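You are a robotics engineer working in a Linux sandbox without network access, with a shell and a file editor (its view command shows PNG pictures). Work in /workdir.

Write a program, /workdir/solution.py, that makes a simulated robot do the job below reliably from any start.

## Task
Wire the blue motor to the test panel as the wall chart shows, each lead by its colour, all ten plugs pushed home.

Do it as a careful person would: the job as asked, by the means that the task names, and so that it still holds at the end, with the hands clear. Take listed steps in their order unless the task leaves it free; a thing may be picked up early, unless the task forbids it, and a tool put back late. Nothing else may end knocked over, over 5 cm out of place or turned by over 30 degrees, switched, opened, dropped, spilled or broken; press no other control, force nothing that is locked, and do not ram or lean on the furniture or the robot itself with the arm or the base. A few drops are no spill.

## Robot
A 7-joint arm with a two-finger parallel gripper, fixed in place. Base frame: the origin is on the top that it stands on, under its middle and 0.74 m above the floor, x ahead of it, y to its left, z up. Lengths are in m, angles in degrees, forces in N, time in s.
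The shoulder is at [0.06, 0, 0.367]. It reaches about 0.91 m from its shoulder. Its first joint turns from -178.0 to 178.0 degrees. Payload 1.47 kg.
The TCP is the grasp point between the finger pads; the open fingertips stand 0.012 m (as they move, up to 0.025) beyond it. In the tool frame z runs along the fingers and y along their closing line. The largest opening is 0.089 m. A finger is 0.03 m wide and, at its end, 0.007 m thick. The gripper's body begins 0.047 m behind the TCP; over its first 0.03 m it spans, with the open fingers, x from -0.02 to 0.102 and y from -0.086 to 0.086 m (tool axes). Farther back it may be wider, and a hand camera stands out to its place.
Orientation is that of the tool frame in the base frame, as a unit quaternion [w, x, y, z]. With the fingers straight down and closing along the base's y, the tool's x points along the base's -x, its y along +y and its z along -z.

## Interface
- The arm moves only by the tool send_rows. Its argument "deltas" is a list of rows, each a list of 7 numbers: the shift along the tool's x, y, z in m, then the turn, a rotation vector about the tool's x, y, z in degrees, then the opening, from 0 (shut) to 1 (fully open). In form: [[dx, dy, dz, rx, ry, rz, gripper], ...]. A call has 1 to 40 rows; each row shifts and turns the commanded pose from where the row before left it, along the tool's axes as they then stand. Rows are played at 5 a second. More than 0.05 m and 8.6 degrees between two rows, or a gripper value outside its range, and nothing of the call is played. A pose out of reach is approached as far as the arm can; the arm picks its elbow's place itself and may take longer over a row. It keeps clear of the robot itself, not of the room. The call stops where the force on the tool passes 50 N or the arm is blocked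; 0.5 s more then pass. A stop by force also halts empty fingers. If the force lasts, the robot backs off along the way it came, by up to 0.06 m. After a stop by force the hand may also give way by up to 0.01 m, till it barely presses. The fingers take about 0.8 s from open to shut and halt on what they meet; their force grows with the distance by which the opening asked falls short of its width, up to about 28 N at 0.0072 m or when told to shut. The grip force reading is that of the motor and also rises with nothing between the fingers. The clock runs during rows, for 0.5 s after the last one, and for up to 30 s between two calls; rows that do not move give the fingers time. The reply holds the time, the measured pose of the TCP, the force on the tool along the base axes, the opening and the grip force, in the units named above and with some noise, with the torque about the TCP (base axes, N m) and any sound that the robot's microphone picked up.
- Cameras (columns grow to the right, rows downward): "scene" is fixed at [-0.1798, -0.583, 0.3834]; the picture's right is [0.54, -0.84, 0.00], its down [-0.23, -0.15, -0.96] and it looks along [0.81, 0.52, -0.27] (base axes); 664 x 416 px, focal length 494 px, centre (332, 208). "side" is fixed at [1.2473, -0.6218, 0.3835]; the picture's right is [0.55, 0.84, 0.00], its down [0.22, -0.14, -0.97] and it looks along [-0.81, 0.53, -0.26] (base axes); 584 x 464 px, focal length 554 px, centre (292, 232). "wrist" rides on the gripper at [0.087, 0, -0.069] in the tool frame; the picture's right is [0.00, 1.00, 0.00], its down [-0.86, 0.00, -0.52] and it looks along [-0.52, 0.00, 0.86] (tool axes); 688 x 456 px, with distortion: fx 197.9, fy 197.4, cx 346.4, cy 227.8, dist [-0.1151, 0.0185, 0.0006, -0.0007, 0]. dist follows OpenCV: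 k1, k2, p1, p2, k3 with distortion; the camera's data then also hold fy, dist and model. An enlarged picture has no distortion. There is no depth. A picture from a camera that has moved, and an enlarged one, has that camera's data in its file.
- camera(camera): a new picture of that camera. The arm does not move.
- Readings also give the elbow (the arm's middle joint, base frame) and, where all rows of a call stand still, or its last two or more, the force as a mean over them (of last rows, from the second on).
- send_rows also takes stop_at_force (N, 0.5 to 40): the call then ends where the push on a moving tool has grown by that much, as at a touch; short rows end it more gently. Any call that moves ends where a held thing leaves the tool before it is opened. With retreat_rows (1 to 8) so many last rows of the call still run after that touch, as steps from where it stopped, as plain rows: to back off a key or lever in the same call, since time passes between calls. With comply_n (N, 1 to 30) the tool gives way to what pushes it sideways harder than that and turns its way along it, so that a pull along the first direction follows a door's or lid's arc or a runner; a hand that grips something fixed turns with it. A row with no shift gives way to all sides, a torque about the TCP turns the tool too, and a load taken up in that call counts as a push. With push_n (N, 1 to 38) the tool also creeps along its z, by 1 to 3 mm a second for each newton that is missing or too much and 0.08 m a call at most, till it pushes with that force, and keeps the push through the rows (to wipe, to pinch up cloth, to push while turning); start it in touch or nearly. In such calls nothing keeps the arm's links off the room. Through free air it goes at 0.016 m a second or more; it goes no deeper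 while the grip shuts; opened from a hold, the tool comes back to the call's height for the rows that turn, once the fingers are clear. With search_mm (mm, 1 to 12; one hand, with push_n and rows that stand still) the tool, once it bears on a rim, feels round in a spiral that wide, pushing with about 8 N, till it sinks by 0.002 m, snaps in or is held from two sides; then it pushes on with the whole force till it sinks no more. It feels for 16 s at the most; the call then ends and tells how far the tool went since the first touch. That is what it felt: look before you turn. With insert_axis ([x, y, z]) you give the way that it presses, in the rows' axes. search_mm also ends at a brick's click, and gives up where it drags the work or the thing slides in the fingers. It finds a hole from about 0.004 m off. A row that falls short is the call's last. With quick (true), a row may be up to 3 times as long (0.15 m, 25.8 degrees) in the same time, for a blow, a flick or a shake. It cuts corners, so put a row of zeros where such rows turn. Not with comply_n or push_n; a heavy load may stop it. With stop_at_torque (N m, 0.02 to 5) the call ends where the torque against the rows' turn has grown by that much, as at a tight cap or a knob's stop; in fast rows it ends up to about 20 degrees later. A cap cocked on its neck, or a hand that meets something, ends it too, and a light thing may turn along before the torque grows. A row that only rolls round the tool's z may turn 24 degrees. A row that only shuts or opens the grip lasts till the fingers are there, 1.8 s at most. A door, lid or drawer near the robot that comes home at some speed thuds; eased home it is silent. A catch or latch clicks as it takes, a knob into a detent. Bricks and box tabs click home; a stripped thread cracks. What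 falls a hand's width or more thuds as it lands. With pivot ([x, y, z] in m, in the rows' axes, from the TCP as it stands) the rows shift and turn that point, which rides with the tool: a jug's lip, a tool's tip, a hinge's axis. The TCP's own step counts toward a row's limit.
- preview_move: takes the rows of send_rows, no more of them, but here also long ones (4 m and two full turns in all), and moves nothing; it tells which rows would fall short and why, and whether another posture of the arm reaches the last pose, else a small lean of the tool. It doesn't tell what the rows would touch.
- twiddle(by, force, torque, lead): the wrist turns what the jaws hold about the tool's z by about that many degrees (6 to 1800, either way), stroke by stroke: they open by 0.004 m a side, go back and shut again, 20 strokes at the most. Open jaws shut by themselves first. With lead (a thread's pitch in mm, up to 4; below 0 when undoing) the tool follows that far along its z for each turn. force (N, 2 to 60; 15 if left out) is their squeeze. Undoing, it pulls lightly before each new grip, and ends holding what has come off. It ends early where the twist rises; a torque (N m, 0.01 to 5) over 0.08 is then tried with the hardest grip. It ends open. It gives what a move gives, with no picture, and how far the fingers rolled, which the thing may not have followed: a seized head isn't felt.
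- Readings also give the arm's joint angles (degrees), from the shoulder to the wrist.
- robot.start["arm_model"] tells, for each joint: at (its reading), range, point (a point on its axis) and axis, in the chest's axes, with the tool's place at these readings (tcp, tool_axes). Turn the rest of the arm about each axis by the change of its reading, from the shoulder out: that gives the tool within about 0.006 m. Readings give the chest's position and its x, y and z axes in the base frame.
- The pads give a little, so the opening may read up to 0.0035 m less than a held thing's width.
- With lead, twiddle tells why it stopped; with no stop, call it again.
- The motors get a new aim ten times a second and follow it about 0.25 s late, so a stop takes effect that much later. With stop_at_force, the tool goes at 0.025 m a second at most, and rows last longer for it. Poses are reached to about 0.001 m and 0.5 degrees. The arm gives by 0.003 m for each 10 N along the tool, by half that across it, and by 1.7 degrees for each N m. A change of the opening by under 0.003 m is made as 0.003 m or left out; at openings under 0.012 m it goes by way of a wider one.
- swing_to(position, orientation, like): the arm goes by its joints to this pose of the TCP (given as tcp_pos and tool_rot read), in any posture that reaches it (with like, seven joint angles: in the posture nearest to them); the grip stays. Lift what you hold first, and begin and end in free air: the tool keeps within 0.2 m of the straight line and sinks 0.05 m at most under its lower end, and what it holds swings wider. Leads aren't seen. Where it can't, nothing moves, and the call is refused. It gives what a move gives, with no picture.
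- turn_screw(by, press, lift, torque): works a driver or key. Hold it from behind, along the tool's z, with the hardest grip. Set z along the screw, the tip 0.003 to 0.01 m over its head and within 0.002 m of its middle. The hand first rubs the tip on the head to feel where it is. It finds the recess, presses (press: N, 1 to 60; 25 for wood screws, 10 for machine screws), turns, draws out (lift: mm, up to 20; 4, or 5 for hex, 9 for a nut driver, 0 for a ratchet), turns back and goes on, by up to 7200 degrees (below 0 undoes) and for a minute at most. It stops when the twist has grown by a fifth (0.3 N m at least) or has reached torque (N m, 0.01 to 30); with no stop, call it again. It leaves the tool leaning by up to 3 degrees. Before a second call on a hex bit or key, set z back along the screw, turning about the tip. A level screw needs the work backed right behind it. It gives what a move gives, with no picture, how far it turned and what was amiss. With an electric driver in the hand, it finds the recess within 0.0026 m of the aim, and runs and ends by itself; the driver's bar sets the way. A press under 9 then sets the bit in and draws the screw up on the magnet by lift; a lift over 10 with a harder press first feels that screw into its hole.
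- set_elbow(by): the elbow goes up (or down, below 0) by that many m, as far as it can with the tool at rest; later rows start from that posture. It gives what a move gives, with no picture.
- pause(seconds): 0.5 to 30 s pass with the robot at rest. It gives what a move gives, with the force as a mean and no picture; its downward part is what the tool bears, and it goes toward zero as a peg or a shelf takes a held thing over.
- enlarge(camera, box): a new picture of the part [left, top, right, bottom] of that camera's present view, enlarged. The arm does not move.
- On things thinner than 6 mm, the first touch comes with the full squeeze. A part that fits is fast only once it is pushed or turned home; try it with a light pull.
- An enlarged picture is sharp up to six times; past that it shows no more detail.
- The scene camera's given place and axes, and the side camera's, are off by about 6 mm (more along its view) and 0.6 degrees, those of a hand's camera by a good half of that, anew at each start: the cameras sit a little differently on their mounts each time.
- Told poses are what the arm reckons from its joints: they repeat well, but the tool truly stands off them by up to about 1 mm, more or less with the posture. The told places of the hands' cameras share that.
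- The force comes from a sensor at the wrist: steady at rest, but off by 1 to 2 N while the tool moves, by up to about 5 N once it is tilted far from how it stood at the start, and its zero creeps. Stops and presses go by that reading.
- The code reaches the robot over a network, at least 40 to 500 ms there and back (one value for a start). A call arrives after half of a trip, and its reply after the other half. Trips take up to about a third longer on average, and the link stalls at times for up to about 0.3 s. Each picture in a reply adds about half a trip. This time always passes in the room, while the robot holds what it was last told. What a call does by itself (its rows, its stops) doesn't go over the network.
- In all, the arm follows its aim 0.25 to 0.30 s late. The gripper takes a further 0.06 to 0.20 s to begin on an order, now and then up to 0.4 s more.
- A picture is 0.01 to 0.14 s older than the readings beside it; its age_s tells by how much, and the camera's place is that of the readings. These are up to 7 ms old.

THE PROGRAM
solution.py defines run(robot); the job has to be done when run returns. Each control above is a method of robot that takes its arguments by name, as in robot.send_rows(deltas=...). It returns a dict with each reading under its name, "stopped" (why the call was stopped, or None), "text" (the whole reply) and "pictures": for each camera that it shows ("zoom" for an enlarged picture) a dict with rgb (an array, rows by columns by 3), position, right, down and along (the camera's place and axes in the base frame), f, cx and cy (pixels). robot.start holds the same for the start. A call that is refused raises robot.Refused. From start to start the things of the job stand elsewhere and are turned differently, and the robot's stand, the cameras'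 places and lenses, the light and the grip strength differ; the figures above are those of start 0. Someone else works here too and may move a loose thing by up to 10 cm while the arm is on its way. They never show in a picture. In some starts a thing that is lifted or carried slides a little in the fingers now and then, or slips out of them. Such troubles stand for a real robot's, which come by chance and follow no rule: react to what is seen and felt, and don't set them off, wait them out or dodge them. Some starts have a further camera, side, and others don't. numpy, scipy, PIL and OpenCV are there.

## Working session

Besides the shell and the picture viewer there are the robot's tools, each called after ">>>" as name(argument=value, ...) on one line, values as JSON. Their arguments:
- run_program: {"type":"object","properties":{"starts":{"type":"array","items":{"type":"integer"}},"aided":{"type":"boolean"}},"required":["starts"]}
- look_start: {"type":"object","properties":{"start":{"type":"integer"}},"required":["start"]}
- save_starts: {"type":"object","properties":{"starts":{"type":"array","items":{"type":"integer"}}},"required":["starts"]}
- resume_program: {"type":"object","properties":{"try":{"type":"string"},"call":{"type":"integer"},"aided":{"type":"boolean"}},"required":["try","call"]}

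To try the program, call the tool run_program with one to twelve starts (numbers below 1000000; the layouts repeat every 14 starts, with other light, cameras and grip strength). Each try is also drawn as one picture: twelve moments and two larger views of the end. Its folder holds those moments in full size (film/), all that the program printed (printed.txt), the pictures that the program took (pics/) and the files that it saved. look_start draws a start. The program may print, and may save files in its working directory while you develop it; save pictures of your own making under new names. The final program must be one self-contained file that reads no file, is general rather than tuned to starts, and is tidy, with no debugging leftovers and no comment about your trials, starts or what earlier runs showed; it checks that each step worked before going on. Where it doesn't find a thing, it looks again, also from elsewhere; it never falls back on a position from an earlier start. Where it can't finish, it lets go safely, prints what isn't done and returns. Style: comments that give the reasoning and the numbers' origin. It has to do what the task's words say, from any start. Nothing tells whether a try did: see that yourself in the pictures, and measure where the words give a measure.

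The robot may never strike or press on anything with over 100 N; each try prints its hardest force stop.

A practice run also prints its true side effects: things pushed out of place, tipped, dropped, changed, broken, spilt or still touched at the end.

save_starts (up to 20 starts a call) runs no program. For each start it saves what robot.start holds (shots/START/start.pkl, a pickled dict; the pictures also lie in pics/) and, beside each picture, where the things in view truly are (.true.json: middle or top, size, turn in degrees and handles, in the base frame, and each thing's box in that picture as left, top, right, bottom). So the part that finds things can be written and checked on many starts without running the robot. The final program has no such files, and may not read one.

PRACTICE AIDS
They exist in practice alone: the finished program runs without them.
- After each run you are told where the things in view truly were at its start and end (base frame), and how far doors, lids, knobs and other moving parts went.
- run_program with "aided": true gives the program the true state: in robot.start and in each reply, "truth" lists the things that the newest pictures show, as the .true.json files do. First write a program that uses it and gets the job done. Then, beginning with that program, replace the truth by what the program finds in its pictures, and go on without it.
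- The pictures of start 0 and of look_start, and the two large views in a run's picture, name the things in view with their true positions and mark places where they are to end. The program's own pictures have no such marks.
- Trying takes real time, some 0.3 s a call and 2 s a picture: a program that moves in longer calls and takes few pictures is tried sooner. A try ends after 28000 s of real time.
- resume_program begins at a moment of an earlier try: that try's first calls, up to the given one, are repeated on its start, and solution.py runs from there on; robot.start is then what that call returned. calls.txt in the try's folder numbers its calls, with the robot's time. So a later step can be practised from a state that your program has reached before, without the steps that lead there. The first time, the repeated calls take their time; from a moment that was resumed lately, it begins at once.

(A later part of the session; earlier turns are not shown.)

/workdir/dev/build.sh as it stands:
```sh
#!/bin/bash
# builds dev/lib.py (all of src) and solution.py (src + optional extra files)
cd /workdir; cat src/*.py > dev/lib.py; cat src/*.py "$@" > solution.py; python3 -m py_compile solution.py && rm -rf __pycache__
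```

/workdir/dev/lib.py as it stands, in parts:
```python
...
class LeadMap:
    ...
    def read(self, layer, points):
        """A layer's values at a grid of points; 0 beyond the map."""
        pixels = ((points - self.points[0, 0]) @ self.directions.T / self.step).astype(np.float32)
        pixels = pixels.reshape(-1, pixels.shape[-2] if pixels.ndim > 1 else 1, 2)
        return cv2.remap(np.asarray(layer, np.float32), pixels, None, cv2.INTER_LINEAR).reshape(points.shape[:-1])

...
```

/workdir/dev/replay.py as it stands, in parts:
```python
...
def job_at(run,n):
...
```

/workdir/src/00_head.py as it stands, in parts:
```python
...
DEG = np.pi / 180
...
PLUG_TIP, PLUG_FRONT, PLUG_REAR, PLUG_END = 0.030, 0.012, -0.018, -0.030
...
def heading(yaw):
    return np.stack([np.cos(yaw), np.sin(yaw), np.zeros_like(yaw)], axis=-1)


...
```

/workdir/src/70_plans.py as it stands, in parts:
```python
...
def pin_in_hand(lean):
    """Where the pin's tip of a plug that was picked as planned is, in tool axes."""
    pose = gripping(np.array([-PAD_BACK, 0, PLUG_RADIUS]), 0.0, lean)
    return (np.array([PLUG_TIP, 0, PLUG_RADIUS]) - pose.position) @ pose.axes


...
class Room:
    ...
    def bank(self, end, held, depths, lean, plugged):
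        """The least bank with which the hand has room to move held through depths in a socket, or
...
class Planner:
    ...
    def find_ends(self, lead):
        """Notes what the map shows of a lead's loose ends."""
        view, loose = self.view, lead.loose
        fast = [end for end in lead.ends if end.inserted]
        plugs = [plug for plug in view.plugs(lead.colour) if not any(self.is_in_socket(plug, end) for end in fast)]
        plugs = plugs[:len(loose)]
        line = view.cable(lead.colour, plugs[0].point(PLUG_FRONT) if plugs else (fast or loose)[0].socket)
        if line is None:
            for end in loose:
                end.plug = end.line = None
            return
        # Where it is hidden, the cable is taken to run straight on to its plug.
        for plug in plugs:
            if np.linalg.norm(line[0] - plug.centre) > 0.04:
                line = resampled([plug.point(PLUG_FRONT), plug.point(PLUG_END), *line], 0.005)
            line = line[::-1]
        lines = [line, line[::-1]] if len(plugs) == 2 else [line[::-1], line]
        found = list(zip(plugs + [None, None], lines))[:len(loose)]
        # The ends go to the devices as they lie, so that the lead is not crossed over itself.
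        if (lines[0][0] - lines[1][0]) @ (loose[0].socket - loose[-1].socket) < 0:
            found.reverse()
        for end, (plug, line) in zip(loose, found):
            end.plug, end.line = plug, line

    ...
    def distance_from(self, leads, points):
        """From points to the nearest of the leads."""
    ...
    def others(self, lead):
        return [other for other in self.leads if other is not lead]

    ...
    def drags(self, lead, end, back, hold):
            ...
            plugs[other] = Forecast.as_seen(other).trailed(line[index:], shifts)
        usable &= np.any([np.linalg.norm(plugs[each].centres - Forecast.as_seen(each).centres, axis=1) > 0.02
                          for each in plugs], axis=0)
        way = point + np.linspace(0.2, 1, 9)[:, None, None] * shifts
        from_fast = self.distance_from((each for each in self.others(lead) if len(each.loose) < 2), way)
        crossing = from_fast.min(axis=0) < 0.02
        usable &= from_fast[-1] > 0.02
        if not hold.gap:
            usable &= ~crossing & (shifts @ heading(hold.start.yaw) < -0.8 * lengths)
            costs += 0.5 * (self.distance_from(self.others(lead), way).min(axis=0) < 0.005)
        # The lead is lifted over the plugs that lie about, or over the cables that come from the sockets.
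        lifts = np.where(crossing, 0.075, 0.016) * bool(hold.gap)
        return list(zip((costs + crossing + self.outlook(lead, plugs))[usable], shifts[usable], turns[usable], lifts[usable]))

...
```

```bash
cd /workdir && sed -i 's/resampled(\[plug.point(PLUG_FRONT), plug.point(PLUG_END), \*line\], 0.005)/resampled(np.array([plug.point(PLUG_FRONT), plug.point(PLUG_END), *line]), 0.005)/' src/70_plans.py && dev/build.sh dev/debug.py && time python dev/replay.py 3 620 011_start0:27 014_start1:19,256,287,504,698 011_start2:19 014_start3:19,149 014_start4:20 014_start5:22,318 013_start6:99 013_start7:99 013_start8:99 014_start9:19 014_start10:21 013_start11:99; cat src/60_leads.py
```

```text
011_start0 27 gbykr ('drag', 'yellow', 0.013, 0.023, 0.016, -13) 2.0
014_start1 19 gbykr the green plug at the panel 1.8
014_start1 256 gbykr the blue plug at the motor 0.9
014_start1 287 gbykr ('drag', 'blue', 0.007, 0.018, 0.016, 0) 1.3
014_start1 504 gbykr ('drag', 'yellow', 0.013, 0.018, 0.016, 49) 1.2
014_start1 698 gbykr ('drag', 'black', 0.013, 0.02, 0.016, 34) 1.0
011_start2 19 bygkr ('drag', 'green', 0.007, 0.0, 0.0, 0) 1.8
014_start3 19 gybkr ('drag', 'green', 0.007, 0.0, 0.0, 0) 1.1
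014_start3 149 gybkr ('drag', 'yellow', 0.013, 0.02, 0.016, 31) 1.0
014_start4 20 gkbyr ('drag', 'yellow', 0.013, 0.024, 0.016, 24) 2.0
014_start5 22 gbykr ('drag', 'yellow', 0.013, 0.024, 0.016, -23) 2.0
014_start5 318 ygbkr the blue plug at the motor 2.1
013_start6 19 bgykr ('drag', 'blue', 0.007, 0.018, 0.016, 1) 1.2
013_start7 20 gbykr ('drag', 'yellow', 0.013, 0.024, 0.016, -2) 1.8
013_start8 22 gbykr ('drag', 'yellow', 0.013, 0.024, 0.016, 3) 1.9
014_start9 19 gbykr ('drag', 'yellow', 0.013, 0.024, 0.016, -19) 2.0
014_start10 21 gkbyr ('drag', 'green', 0.013, 0.024, 0.016, -5) 1.4
013_start11 21 ygbkr ('drag', 'green', 0.013, 0.024, 0.016, -1) 2.1
# ------------------------------------------------------------------------------------ the leads

@dataclass
class Plug:
    """A plug that lies on the bench; yaw is where its pin points."""
    colour: str
    centre: np.ndarray
    yaw: float
    likeness: float = 1.0

    def point(self, ahead):
        return self.centre + ahead * heading(self.yaw)


def plug_silhouette(ahead, aside, slant):
    """Which points of the level through a plug's axis its coloured part covers, for a camera whose
    rays go slant (ahead, aside) for each unit that they fall."""
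    covered = np.zeros(np.broadcast(ahead, aside).shape, bool)
    for rise in np.linspace(-0.95, 0.95, 11) * PLUG_RADIUS:
        radius = np.interp(ahead - rise * slant[0], [PLUG_END, PLUG_REAR, PLUG_REAR + 1e-4, PLUG_FRONT],
                           [0.0030, 0.0052, PLUG_RADIUS, PLUG_RADIUS], left=0, right=0)
        covered |= np.hypot(aside - rise * slant[1], rise) < radius
    return covered


def lead_colours(contrast, step):
    """How much each pixel is red, green, blue, yellow, dark grey and part of a thin black line: 0
    on the bench, 1 where it is half lead, as measured on the leads. contrast is the pixel's log
    colour less the bench's. A shadow gets warmer as it deepens, which tells it from a black plug,
    gleams and all; the black cable's tint is smeared by the camera, but no shadow is as dark and thin."""
    red, green, blue = np.moveaxis(contrast, -1, 0)
    dark = -contrast.max(axis=-1)
    line = cv2.morphologyEx(dark, cv2.MORPH_TOPHAT, disc(0.010 / step))
    return np.stack([(red - np.maximum(green, blue)) / 0.42,
                     np.minimum((green - red) / 0.25, (green - blue) / 0.10),
                     np.minimum((blue - green) / 0.33, (blue - red) / 0.50),
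                     np.minimum(green - blue, red - blue) / 0.42,
                     np.minimum((blue - red + 0.13 * dark) / 0.18, 0.8 + dark / 0.6),
                     np.minimum(dark / 0.7, line / 0.45)])


class LeadMap:
    """A part of the bench as seen from above, on the level of origin. Its columns run
    towards yaw and its rows to the left of that. solids are the corners of what hides the bench."""

    def __init__(self, pictures, solids, origin, yaw, ranges, step):
        self.step, self.camera = step, pictures[0].position
        self.directions = np.array([heading(yaw), heading(yaw + np.pi / 2)])
        self.points = grid(origin, *self.directions, *ranges, step)
        self.seen = np.zeros(self.points.shape[:2], bool)
        self.top = np.zeros_like(self.seen)
        scores = np.zeros((6, *self.seen.shape), np.float32)
        for picture in pictures:
            for corners in solids:
                picture.hidden |= picture.outline(corners)
            colours, seen = picture.sample(self.points)
            if seen.sum() * step ** 2 < 0.002:
                continue
            ground, top = self._ground(colours, seen)
            contrast = log_colour(cv2.GaussianBlur(colours, (0, 0), 0.0005 / step), 1) - ground
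            scores[:, seen] = lead_colours(contrast, step)[:, seen]
            self.seen |= seen
            self.top |= top
        # The bench top is convex, so what it encloses belongs to it, seen or not.
        top = np.zeros(self.seen.shape, np.uint8)
        if self.top.any():
            cv2.fillConvexPoly(top, cv2.convexHull(cv2.findNonZero(self.top.astype(np.uint8))), 1)
        self.top = top > 0
        self.inside = ndimage.distance_transform_edt(np.pad(top, 1))[1:-1, 1:-1] * step
        near_top = ndimage.distance_transform_edt(~self.top) * step < 0.025
        self.bare = self.seen & (scores[:4].max(axis=0) < 0.5) & (scores[4:].max(axis=0) < 0.7)
        best = scores[:4].argmax(axis=0)
        self.masks = {colour: self._tidy((scores[i] > 1) & (best == i) & near_top) for i, colour in enumerate(COLOURS[:4])}
        coloured = np.any(list(self.masks.values()), axis=0)
        # The blurred rim of a blue or green lead has the tint of a black one.
        grey = (scores[4] > 1) & (cv2.dilate(coloured.astype(np.uint8), disc(0.004 / step)) == 0)
        # A blurred black cable is dark enough in its middle only, so its flanks are added. Right
        # beside a plug a shadow is as dark as that.
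        line = ndimage.binary_dilation(scores[5] > 1, mask=scores[5] > 0.6)
        self.thick = cv2.morphologyEx((coloured | grey).astype(np.uint8), cv2.MORPH_OPEN, disc(0.008 / step))
        black = grey | (line & ~coloured & (cv2.dilate(self.thick, disc(0.012 / step)) == 0))
        self.masks["black"] = self._tidy(black & (self.inside > 0.002))
        self.occupied = coloured | self.masks["black"]

    def _ground(self, colours, seen):
        """The bench's own log colour at each pixel, shadows included, and where the bench is."""
        shrink = 0.002 / self.step
        small = cv2.resize(colours, None, fx=1 / shrink, fy=1 / shrink, interpolation=cv2.INTER_NEAREST)
        known = cv2.resize(seen.astype(np.uint8), small.shape[1::-1], interpolation=cv2.INTER_NEAREST) > 0
        logs = log_colour(small, 1)
        tint = logs - logs.mean(axis=2, keepdims=True)
        # The bench is 0.14 yellower than the floor, and fills more of a picture than the leads do.
        yellowness = cv2.blur(logs[..., 1] - logs[..., 2], (3, 3))
        lighter = known & (yellowness > np.percentile(yellowness[known], 75) - 0.07)
        lighter &= logs.mean(axis=2) >= np.percentile(logs.mean(axis=2)[lighter], 40)
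        bare = known & (np.linalg.norm(tint - np.median(tint[lighter], axis=0), axis=2) < 0.075)
        # Leads are left out, and so are the lines of shadow beside them.
        light = np.where(bare, logs.mean(axis=2), 0).astype(np.float32)
        bare &= light > cv2.dilate(light, disc(9)) - 0.22
        weight = cv2.GaussianBlur(bare.astype(np.float32), (0, 0), 5)
        ground = cv2.GaussianBlur(logs * bare[..., None], (0, 0), 5) + 1e-3 * np.median(logs[lighter], axis=0)
        ground /= weight[..., None] + 1e-3
        wide = parts_over(cv2.morphologyEx(bare.astype(np.uint8), cv2.MORPH_OPEN, disc(5)), 100)
        top = largest_part(cv2.dilate(wide.astype(np.uint8), disc(15))) & wide
        size = colours.shape[1::-1]
        return cv2.resize(ground, size), cv2.resize(top.astype(np.uint8), size, interpolation=cv2.INTER_NEAREST) > 0

    def _tidy(self, mask):
        """Fills in gleams, and drops what is thinner than a cable, shorter than 0.01 m or far
        thicker than two plugs."""
        mask = cv2.morphologyEx(mask.astype(np.uint8), cv2.MORPH_CLOSE, disc(0.003 / self.step))
        mask = cv2.morphologyEx(mask, cv2.MORPH_OPEN, disc(0.002 / self.step))
        core = ndimage.distance_transform_edt(mask) * self.step > 0.017
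        if core.any():
            mask[ndimage.distance_transform_edt(~core) * self.step < 0.028] = 0
        return parts_over(mask, 0.01 * 2 * CABLE_RADIUS / self.step ** 2)

    def read(self, layer, points):
        """A layer's values at a grid of points; 0 beyond the map."""
        pixels = ((points - self.points[0, 0]) @ self.directions.T / self.step).astype(np.float32)
        pixels = pixels.reshape(-1, pixels.shape[-2] if pixels.ndim > 1 else 1, 2)
        return cv2.remap(np.asarray(layer, np.float32), pixels, None, cv2.INTER_LINEAR).reshape(points.shape[:-1])

    def plugs(self, colour):
        """The plugs of a colour, likeliest first: thick places that have a plug's outline."""
        mask = self.masks[colour]
        thick = cv2.morphologyEx(mask.astype(np.uint8), cv2.MORPH_OPEN, disc(0.008 / self.step))
        count, parts = cv2.connectedComponents(thick)
        evidence = self._evidence(colour)
        fits = [self._fit(colour, evidence, self.points[parts == i].mean(axis=0)) for i in range(1, count)]
        found = []
        for plug in sorted(fits, key=lambda plug: -plug.likeness):
            if plug.likeness > 0.5 and all(np.linalg.norm(plug.centre - other.centre) > 0.012 for other in found):
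                found.append(plug)
        return found

    def proudness(self, colour, socket, yaw):
        """How far the plug in a socket stands off the face, or None if none is in it."""
        evidence = self._evidence(colour)
        fits = [self._match(Plug(colour, socket - (PLUG_FRONT + gap) * heading(yaw), yaw), yaw, evidence, self.step, 0.003)
                for gap in (0.0, 0.006, 0.012)]
        plug = max(fits, key=lambda fit: fit.likeness)
        return float((socket - plug.point(PLUG_FRONT)) @ heading(yaw)) if plug.likeness > 0.45 else None

    def _evidence(self, colour):
        """What speaks for a plug's inside and against its outside. A gleam, another lead or a
        hidden place may be part of the plug, so it counts neither way."""
        mask = self.masks[colour]
        return [cv2.GaussianBlur(layer.astype(np.float32), (0, 0), 0.8)
                for layer in (np.where(mask, 1, np.where(self.bare, -1, 0)), mask)]

    def _fit(self, colour, evidence, centre):
        plug = Plug(colour, centre, 0.0)
        for yaws, step, reach in ((np.arange(-180, 180, 10), 0.001, 0.016), (np.arange(-8, 9), self.step, 0.003)):
            fits = [self._match(plug, plug.yaw + yaw * DEG, evidence, step, reach) for yaw in yaws]
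            plug = max(fits, key=lambda fit: fit.likeness)
        return plug

    def _match(self, plug, yaw, evidence, step, reach):
        """The best place for a plug that points towards yaw. Its likeness is 1 if its colour fills
        its outline and runs on behind it, but is not found beside it or ahead of it."""
        frame = np.array([heading(yaw), heading(yaw + np.pi / 2)])
        ray = plug.centre - self.camera
        ahead, aside = np.arange(-0.044, 0.044, step), np.arange(-0.013, 0.0131, step)
        covered = plug_silhouette(ahead[None], aside[:, None], frame @ ray / -ray[2])
        band = (cv2.dilate(covered.astype(np.uint8), disc(0.008 / step)) > 0) & ~covered & (ahead > PLUG_END + 0.004)
        behind, before = (ends & ~covered & (np.abs(aside[:, None]) < 0.002) for ends in (ahead < 0, ahead > 0))
        templates = (0.9 * covered / covered.sum(),
                     0.1 * behind / behind.sum() - 0.2 * before / before.sum() - 0.6 * band / band.sum())
        shifts = np.arange(-round(reach / step), round(reach / step) + 1) * step
        patch = grid(plug.centre, *frame, (ahead[0] + shifts[0], ahead[-1] + shifts[-1]),
                     (aside[0] + shifts[0], aside[-1] + shifts[-1]), step)
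        scores = sum(cv2.matchTemplate(self.read(layer, patch), template.astype(np.float32), cv2.TM_CCORR)
                     for layer, template in zip(evidence, templates))
        row, column = np.unravel_index(np.argmax(scores), scores.shape)
        return Plug(plug.colour, plug.centre + np.array([shifts[column], shifts[row]]) @ frame, wrap(yaw),
                    float(scores[row, column]))

    def width_free(self, colour, point, yaw, span, own):
        """How far it is to the nearest lead on either side of a line through point, over a span of
        the line. Up to own from the line, the colour's own lead is what is to be gripped."""
        aside = np.arange(-0.030, 0.0301, 0.0005)
        points = grid(point, heading(yaw), heading(yaw + np.pi / 2), span, (aside[0], aside[-1]), 0.0005)
        mine = self.read(self.masks[colour], points) > 0.5
        taken = (self.read(self.occupied, points) > 0.5) & ~(mine & (np.abs(aside) < own)[:, None])
        # A lead that is in the way shows over 0.004 m at least; less is a speck or a shadow.
        return float(np.abs(aside[taken.sum(axis=1) >= 8]).min(initial=0.030))

    def cable(self, colour, start):
        """The lead's middle line, a point every 0.005 m, from its point nearest to start to its
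        farthest. It jumps the gaps where other leads cross it. None if hardly any of it is seen."""
        pixels = self.points[self.masks[colour]]
        if len(pixels) * self.step ** 2 < 0.03 * 2 * CABLE_RADIUS:
            return None
        nodes = np.unique(np.round(pixels / 0.003), axis=0) * 0.003
        gaps = cKDTree(nodes).sparse_distance_matrix(cKDTree(nodes), 0.04).tocsr()
        _, groups = connected_components(gaps)
        main = np.flatnonzero(groups == np.bincount(groups).argmax())
        first = main[np.argmin(np.linalg.norm(nodes[main] - start, axis=1))]
        # A jump costs more than its length, so that the line keeps to the cable where it can.
        gaps.data *= 1 + np.clip(gaps.data / 0.005 - 1, 0, 3)
        costs, previous = dijkstra(gaps, indices=first, return_predecessors=True)
        chain = [main[np.argmax(costs[main])]]
        while chain[-1] != first:
            chain.append(previous[chain[-1]])
        line = resampled(nodes[chain[::-1]], 0.005)
        if len(line) < 6:
            return None
        near = cKDTree(pixels).query_ball_point(line, 0.006)
        line = np.array([pixels[found].mean(axis=0) if found else point for point, found in zip(line, near)])
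        return resampled(ndimage.gaussian_filter1d(line, 1.0, axis=0, mode="nearest"), 0.005)


def resampled(line, step):
    lengths = np.r_[0, np.cumsum(np.linalg.norm(np.diff(line, axis=0), axis=1))]
    return np.column_stack([np.interp(np.arange(0, lengths[-1] + 1e-9, step), lengths, column) for column in line.T])


real	0m36.781s
user	0m37.003s
sys	0m0.404s
```

View /workdir/v/a.png

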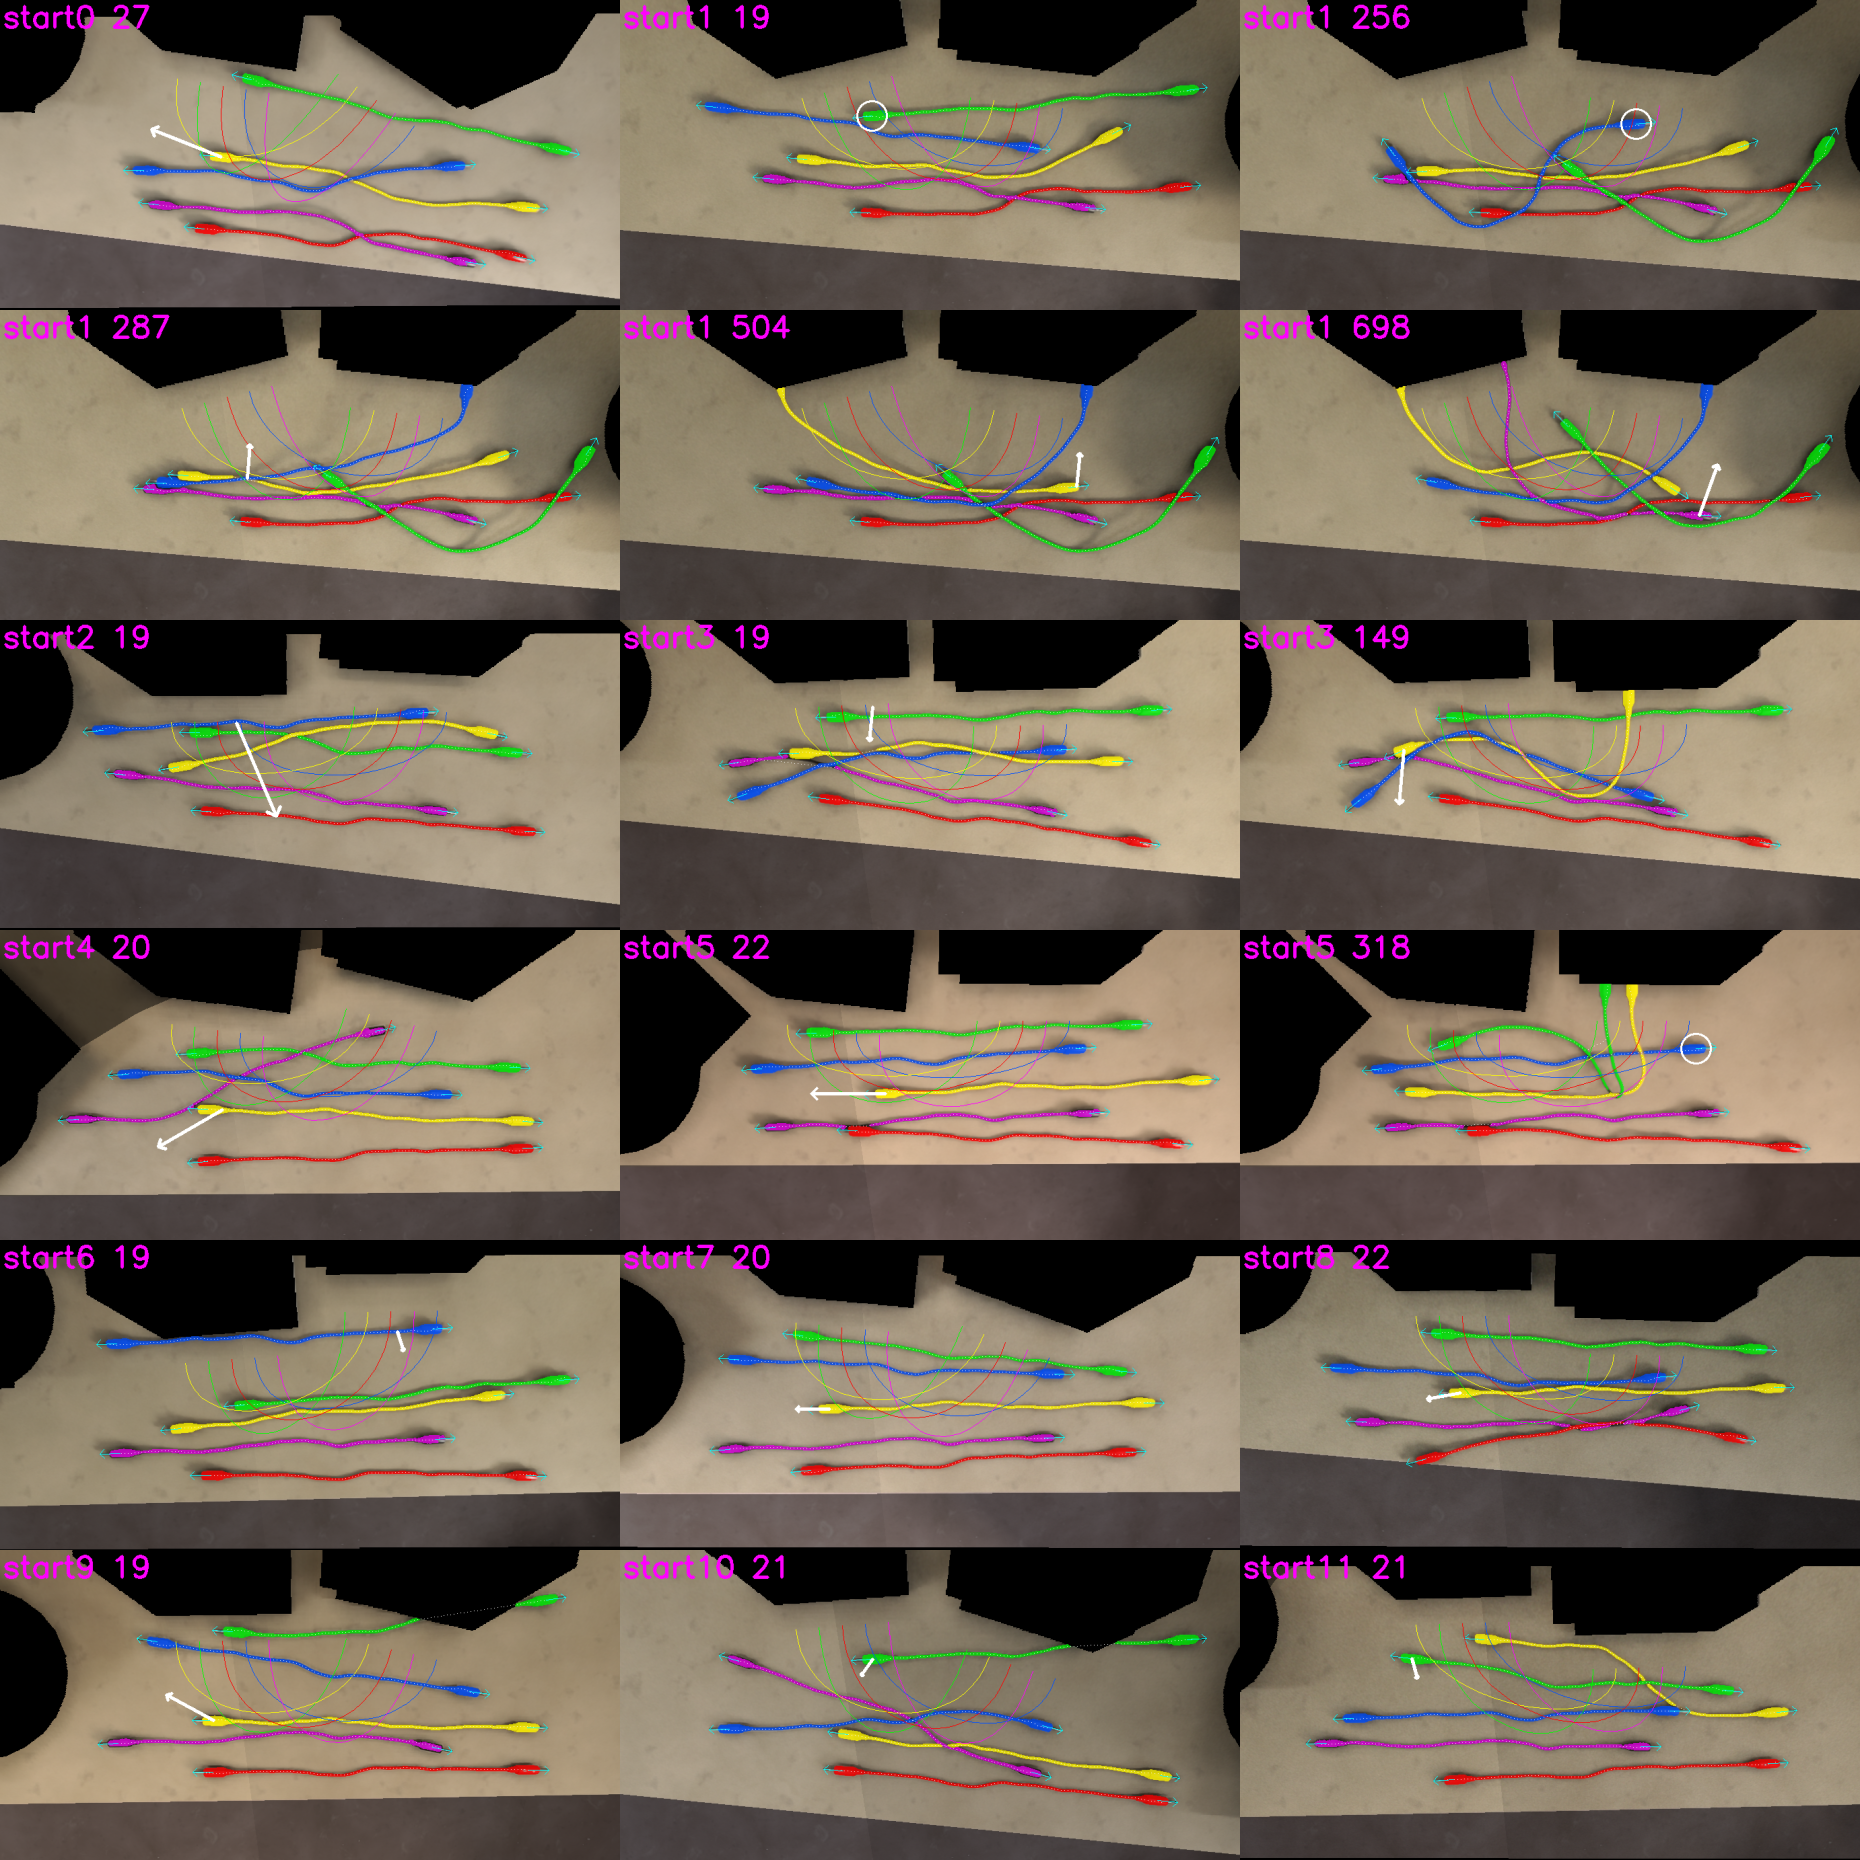

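```bash
cd /workdir && python - <<'E'
import re
p='src/70_plans.py'; s=open(p).read()
s=s.replace("""            usable &= ~crossing & (shifts @ heading(hold.start.yaw) < -0.8 * lengths)
            costs += 0.5 * (self.distance_from(self.others(lead), way).min(axis=0) < 0.005)
""","""            # A rake takes along whatever is in its way.
            usable &= ~crossing & (shifts @ heading(hold.start.yaw) < -0.8 * lengths) & (lengths < 0.1)
            swept = way + np.linspace(0.8, 0, 9)[:, None, None] * (hold.start.position - point)
            costs += sum(1.5 * (self.distance_from([each], swept).min(axis=0) < 0.006) for each in self.others(lead))
""")
open(p,'w').write(s)
E
dev/build.sh dev/debug.py
cat > dev/t30.py <<'E'
from replay import *
for a in "011_start0:27 014_start1:19 011_start2:19 014_start3:19 014_start4:20 014_start5:22 013_start6:99 013_start7:99 013_start8:99 014_start9:19 014_start10:21 013_start11:99 013_start13:99".split():
    run,n=a.split(':')
    try: job,m,pics,n=job_at(run,int(n))
    except Exception as e: print(a,e); continue
    out=[]
    for device in job.devices:
        ends=sorted((e for e in job.ends if e.device is device),key=lambda e:e.index)
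        out.append([ (lambda b: None if b is None else round(b/DEG))(job.room.bank(end, pin_in_hand(6 * DEG), (-0.016, PLUG_TIP - PLUG_FRONT), 6 * DEG, ends[:end.index] + ends[end.index + 1:])) for end in ends])
    print(run,out)
E
cd dev && python t30.py; cd .. && python dev/replay.py 2 800 011_start2:19 014_start3:19 013_start6:99 013_start13:99
```

```text
011_start0 [[0, 0, 0, 0, 0], [14, 0, 0, 0, 0]]
014_start1 [[0, 0, 0, 0, 0], [0, 0, 0, 0, 0]]
011_start2 [[0, 0, 0, 0, 0], [0, 0, 0, 0, 0]]
014_start3 [[0, 0, 0, 0, 0], [0, 0, 0, 0, 0]]
014_start4 [[0, 0, 0, 0, 0], [0, 0, 0, 0, 0]]
014_start5 [[None, 0, 0, 0, 0], [0, 0, 0, 0, 0]]
013_start6 [[0, 0, 0, 0, 0], [0, 0, 0, 0, 0]]
013_start7 [[0, 0, 0, 0, 0], [0, 0, 0, 0, 0]]
013_start8 [[0, 0, 0, 0, 0], [0, 0, 0, 0, 0]]
014_start9 [[0, 0, 0, 0, 0], [0, 0, 0, 0, 0]]
014_start10 [[0, 0, 0, 0, 0], [0, 0, 0, 0, 0]]
013_start11 [[0, 0, 0, 0, -7], [0, 0, 0, 0, 0]]
013_start13 [[0, 0, 0, 0, 0], [0, 0, 0, 0, 0]]
011_start2 19 bygkr ('drag', 'green', 0.007, 0.014, 0.016, 0) 1.9
014_start3 19 gybkr ('drag', 'green', 0.007, 0.0, 0.0, 0) 1.2
013_start6 19 bgykr ('drag', 'blue', 0.007, 0.018, 0.016, 1) 1.4
013_start13 20 gbykr ('drag', 'green', 0.007, 0.0, 0.0, 0) 1.7
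```

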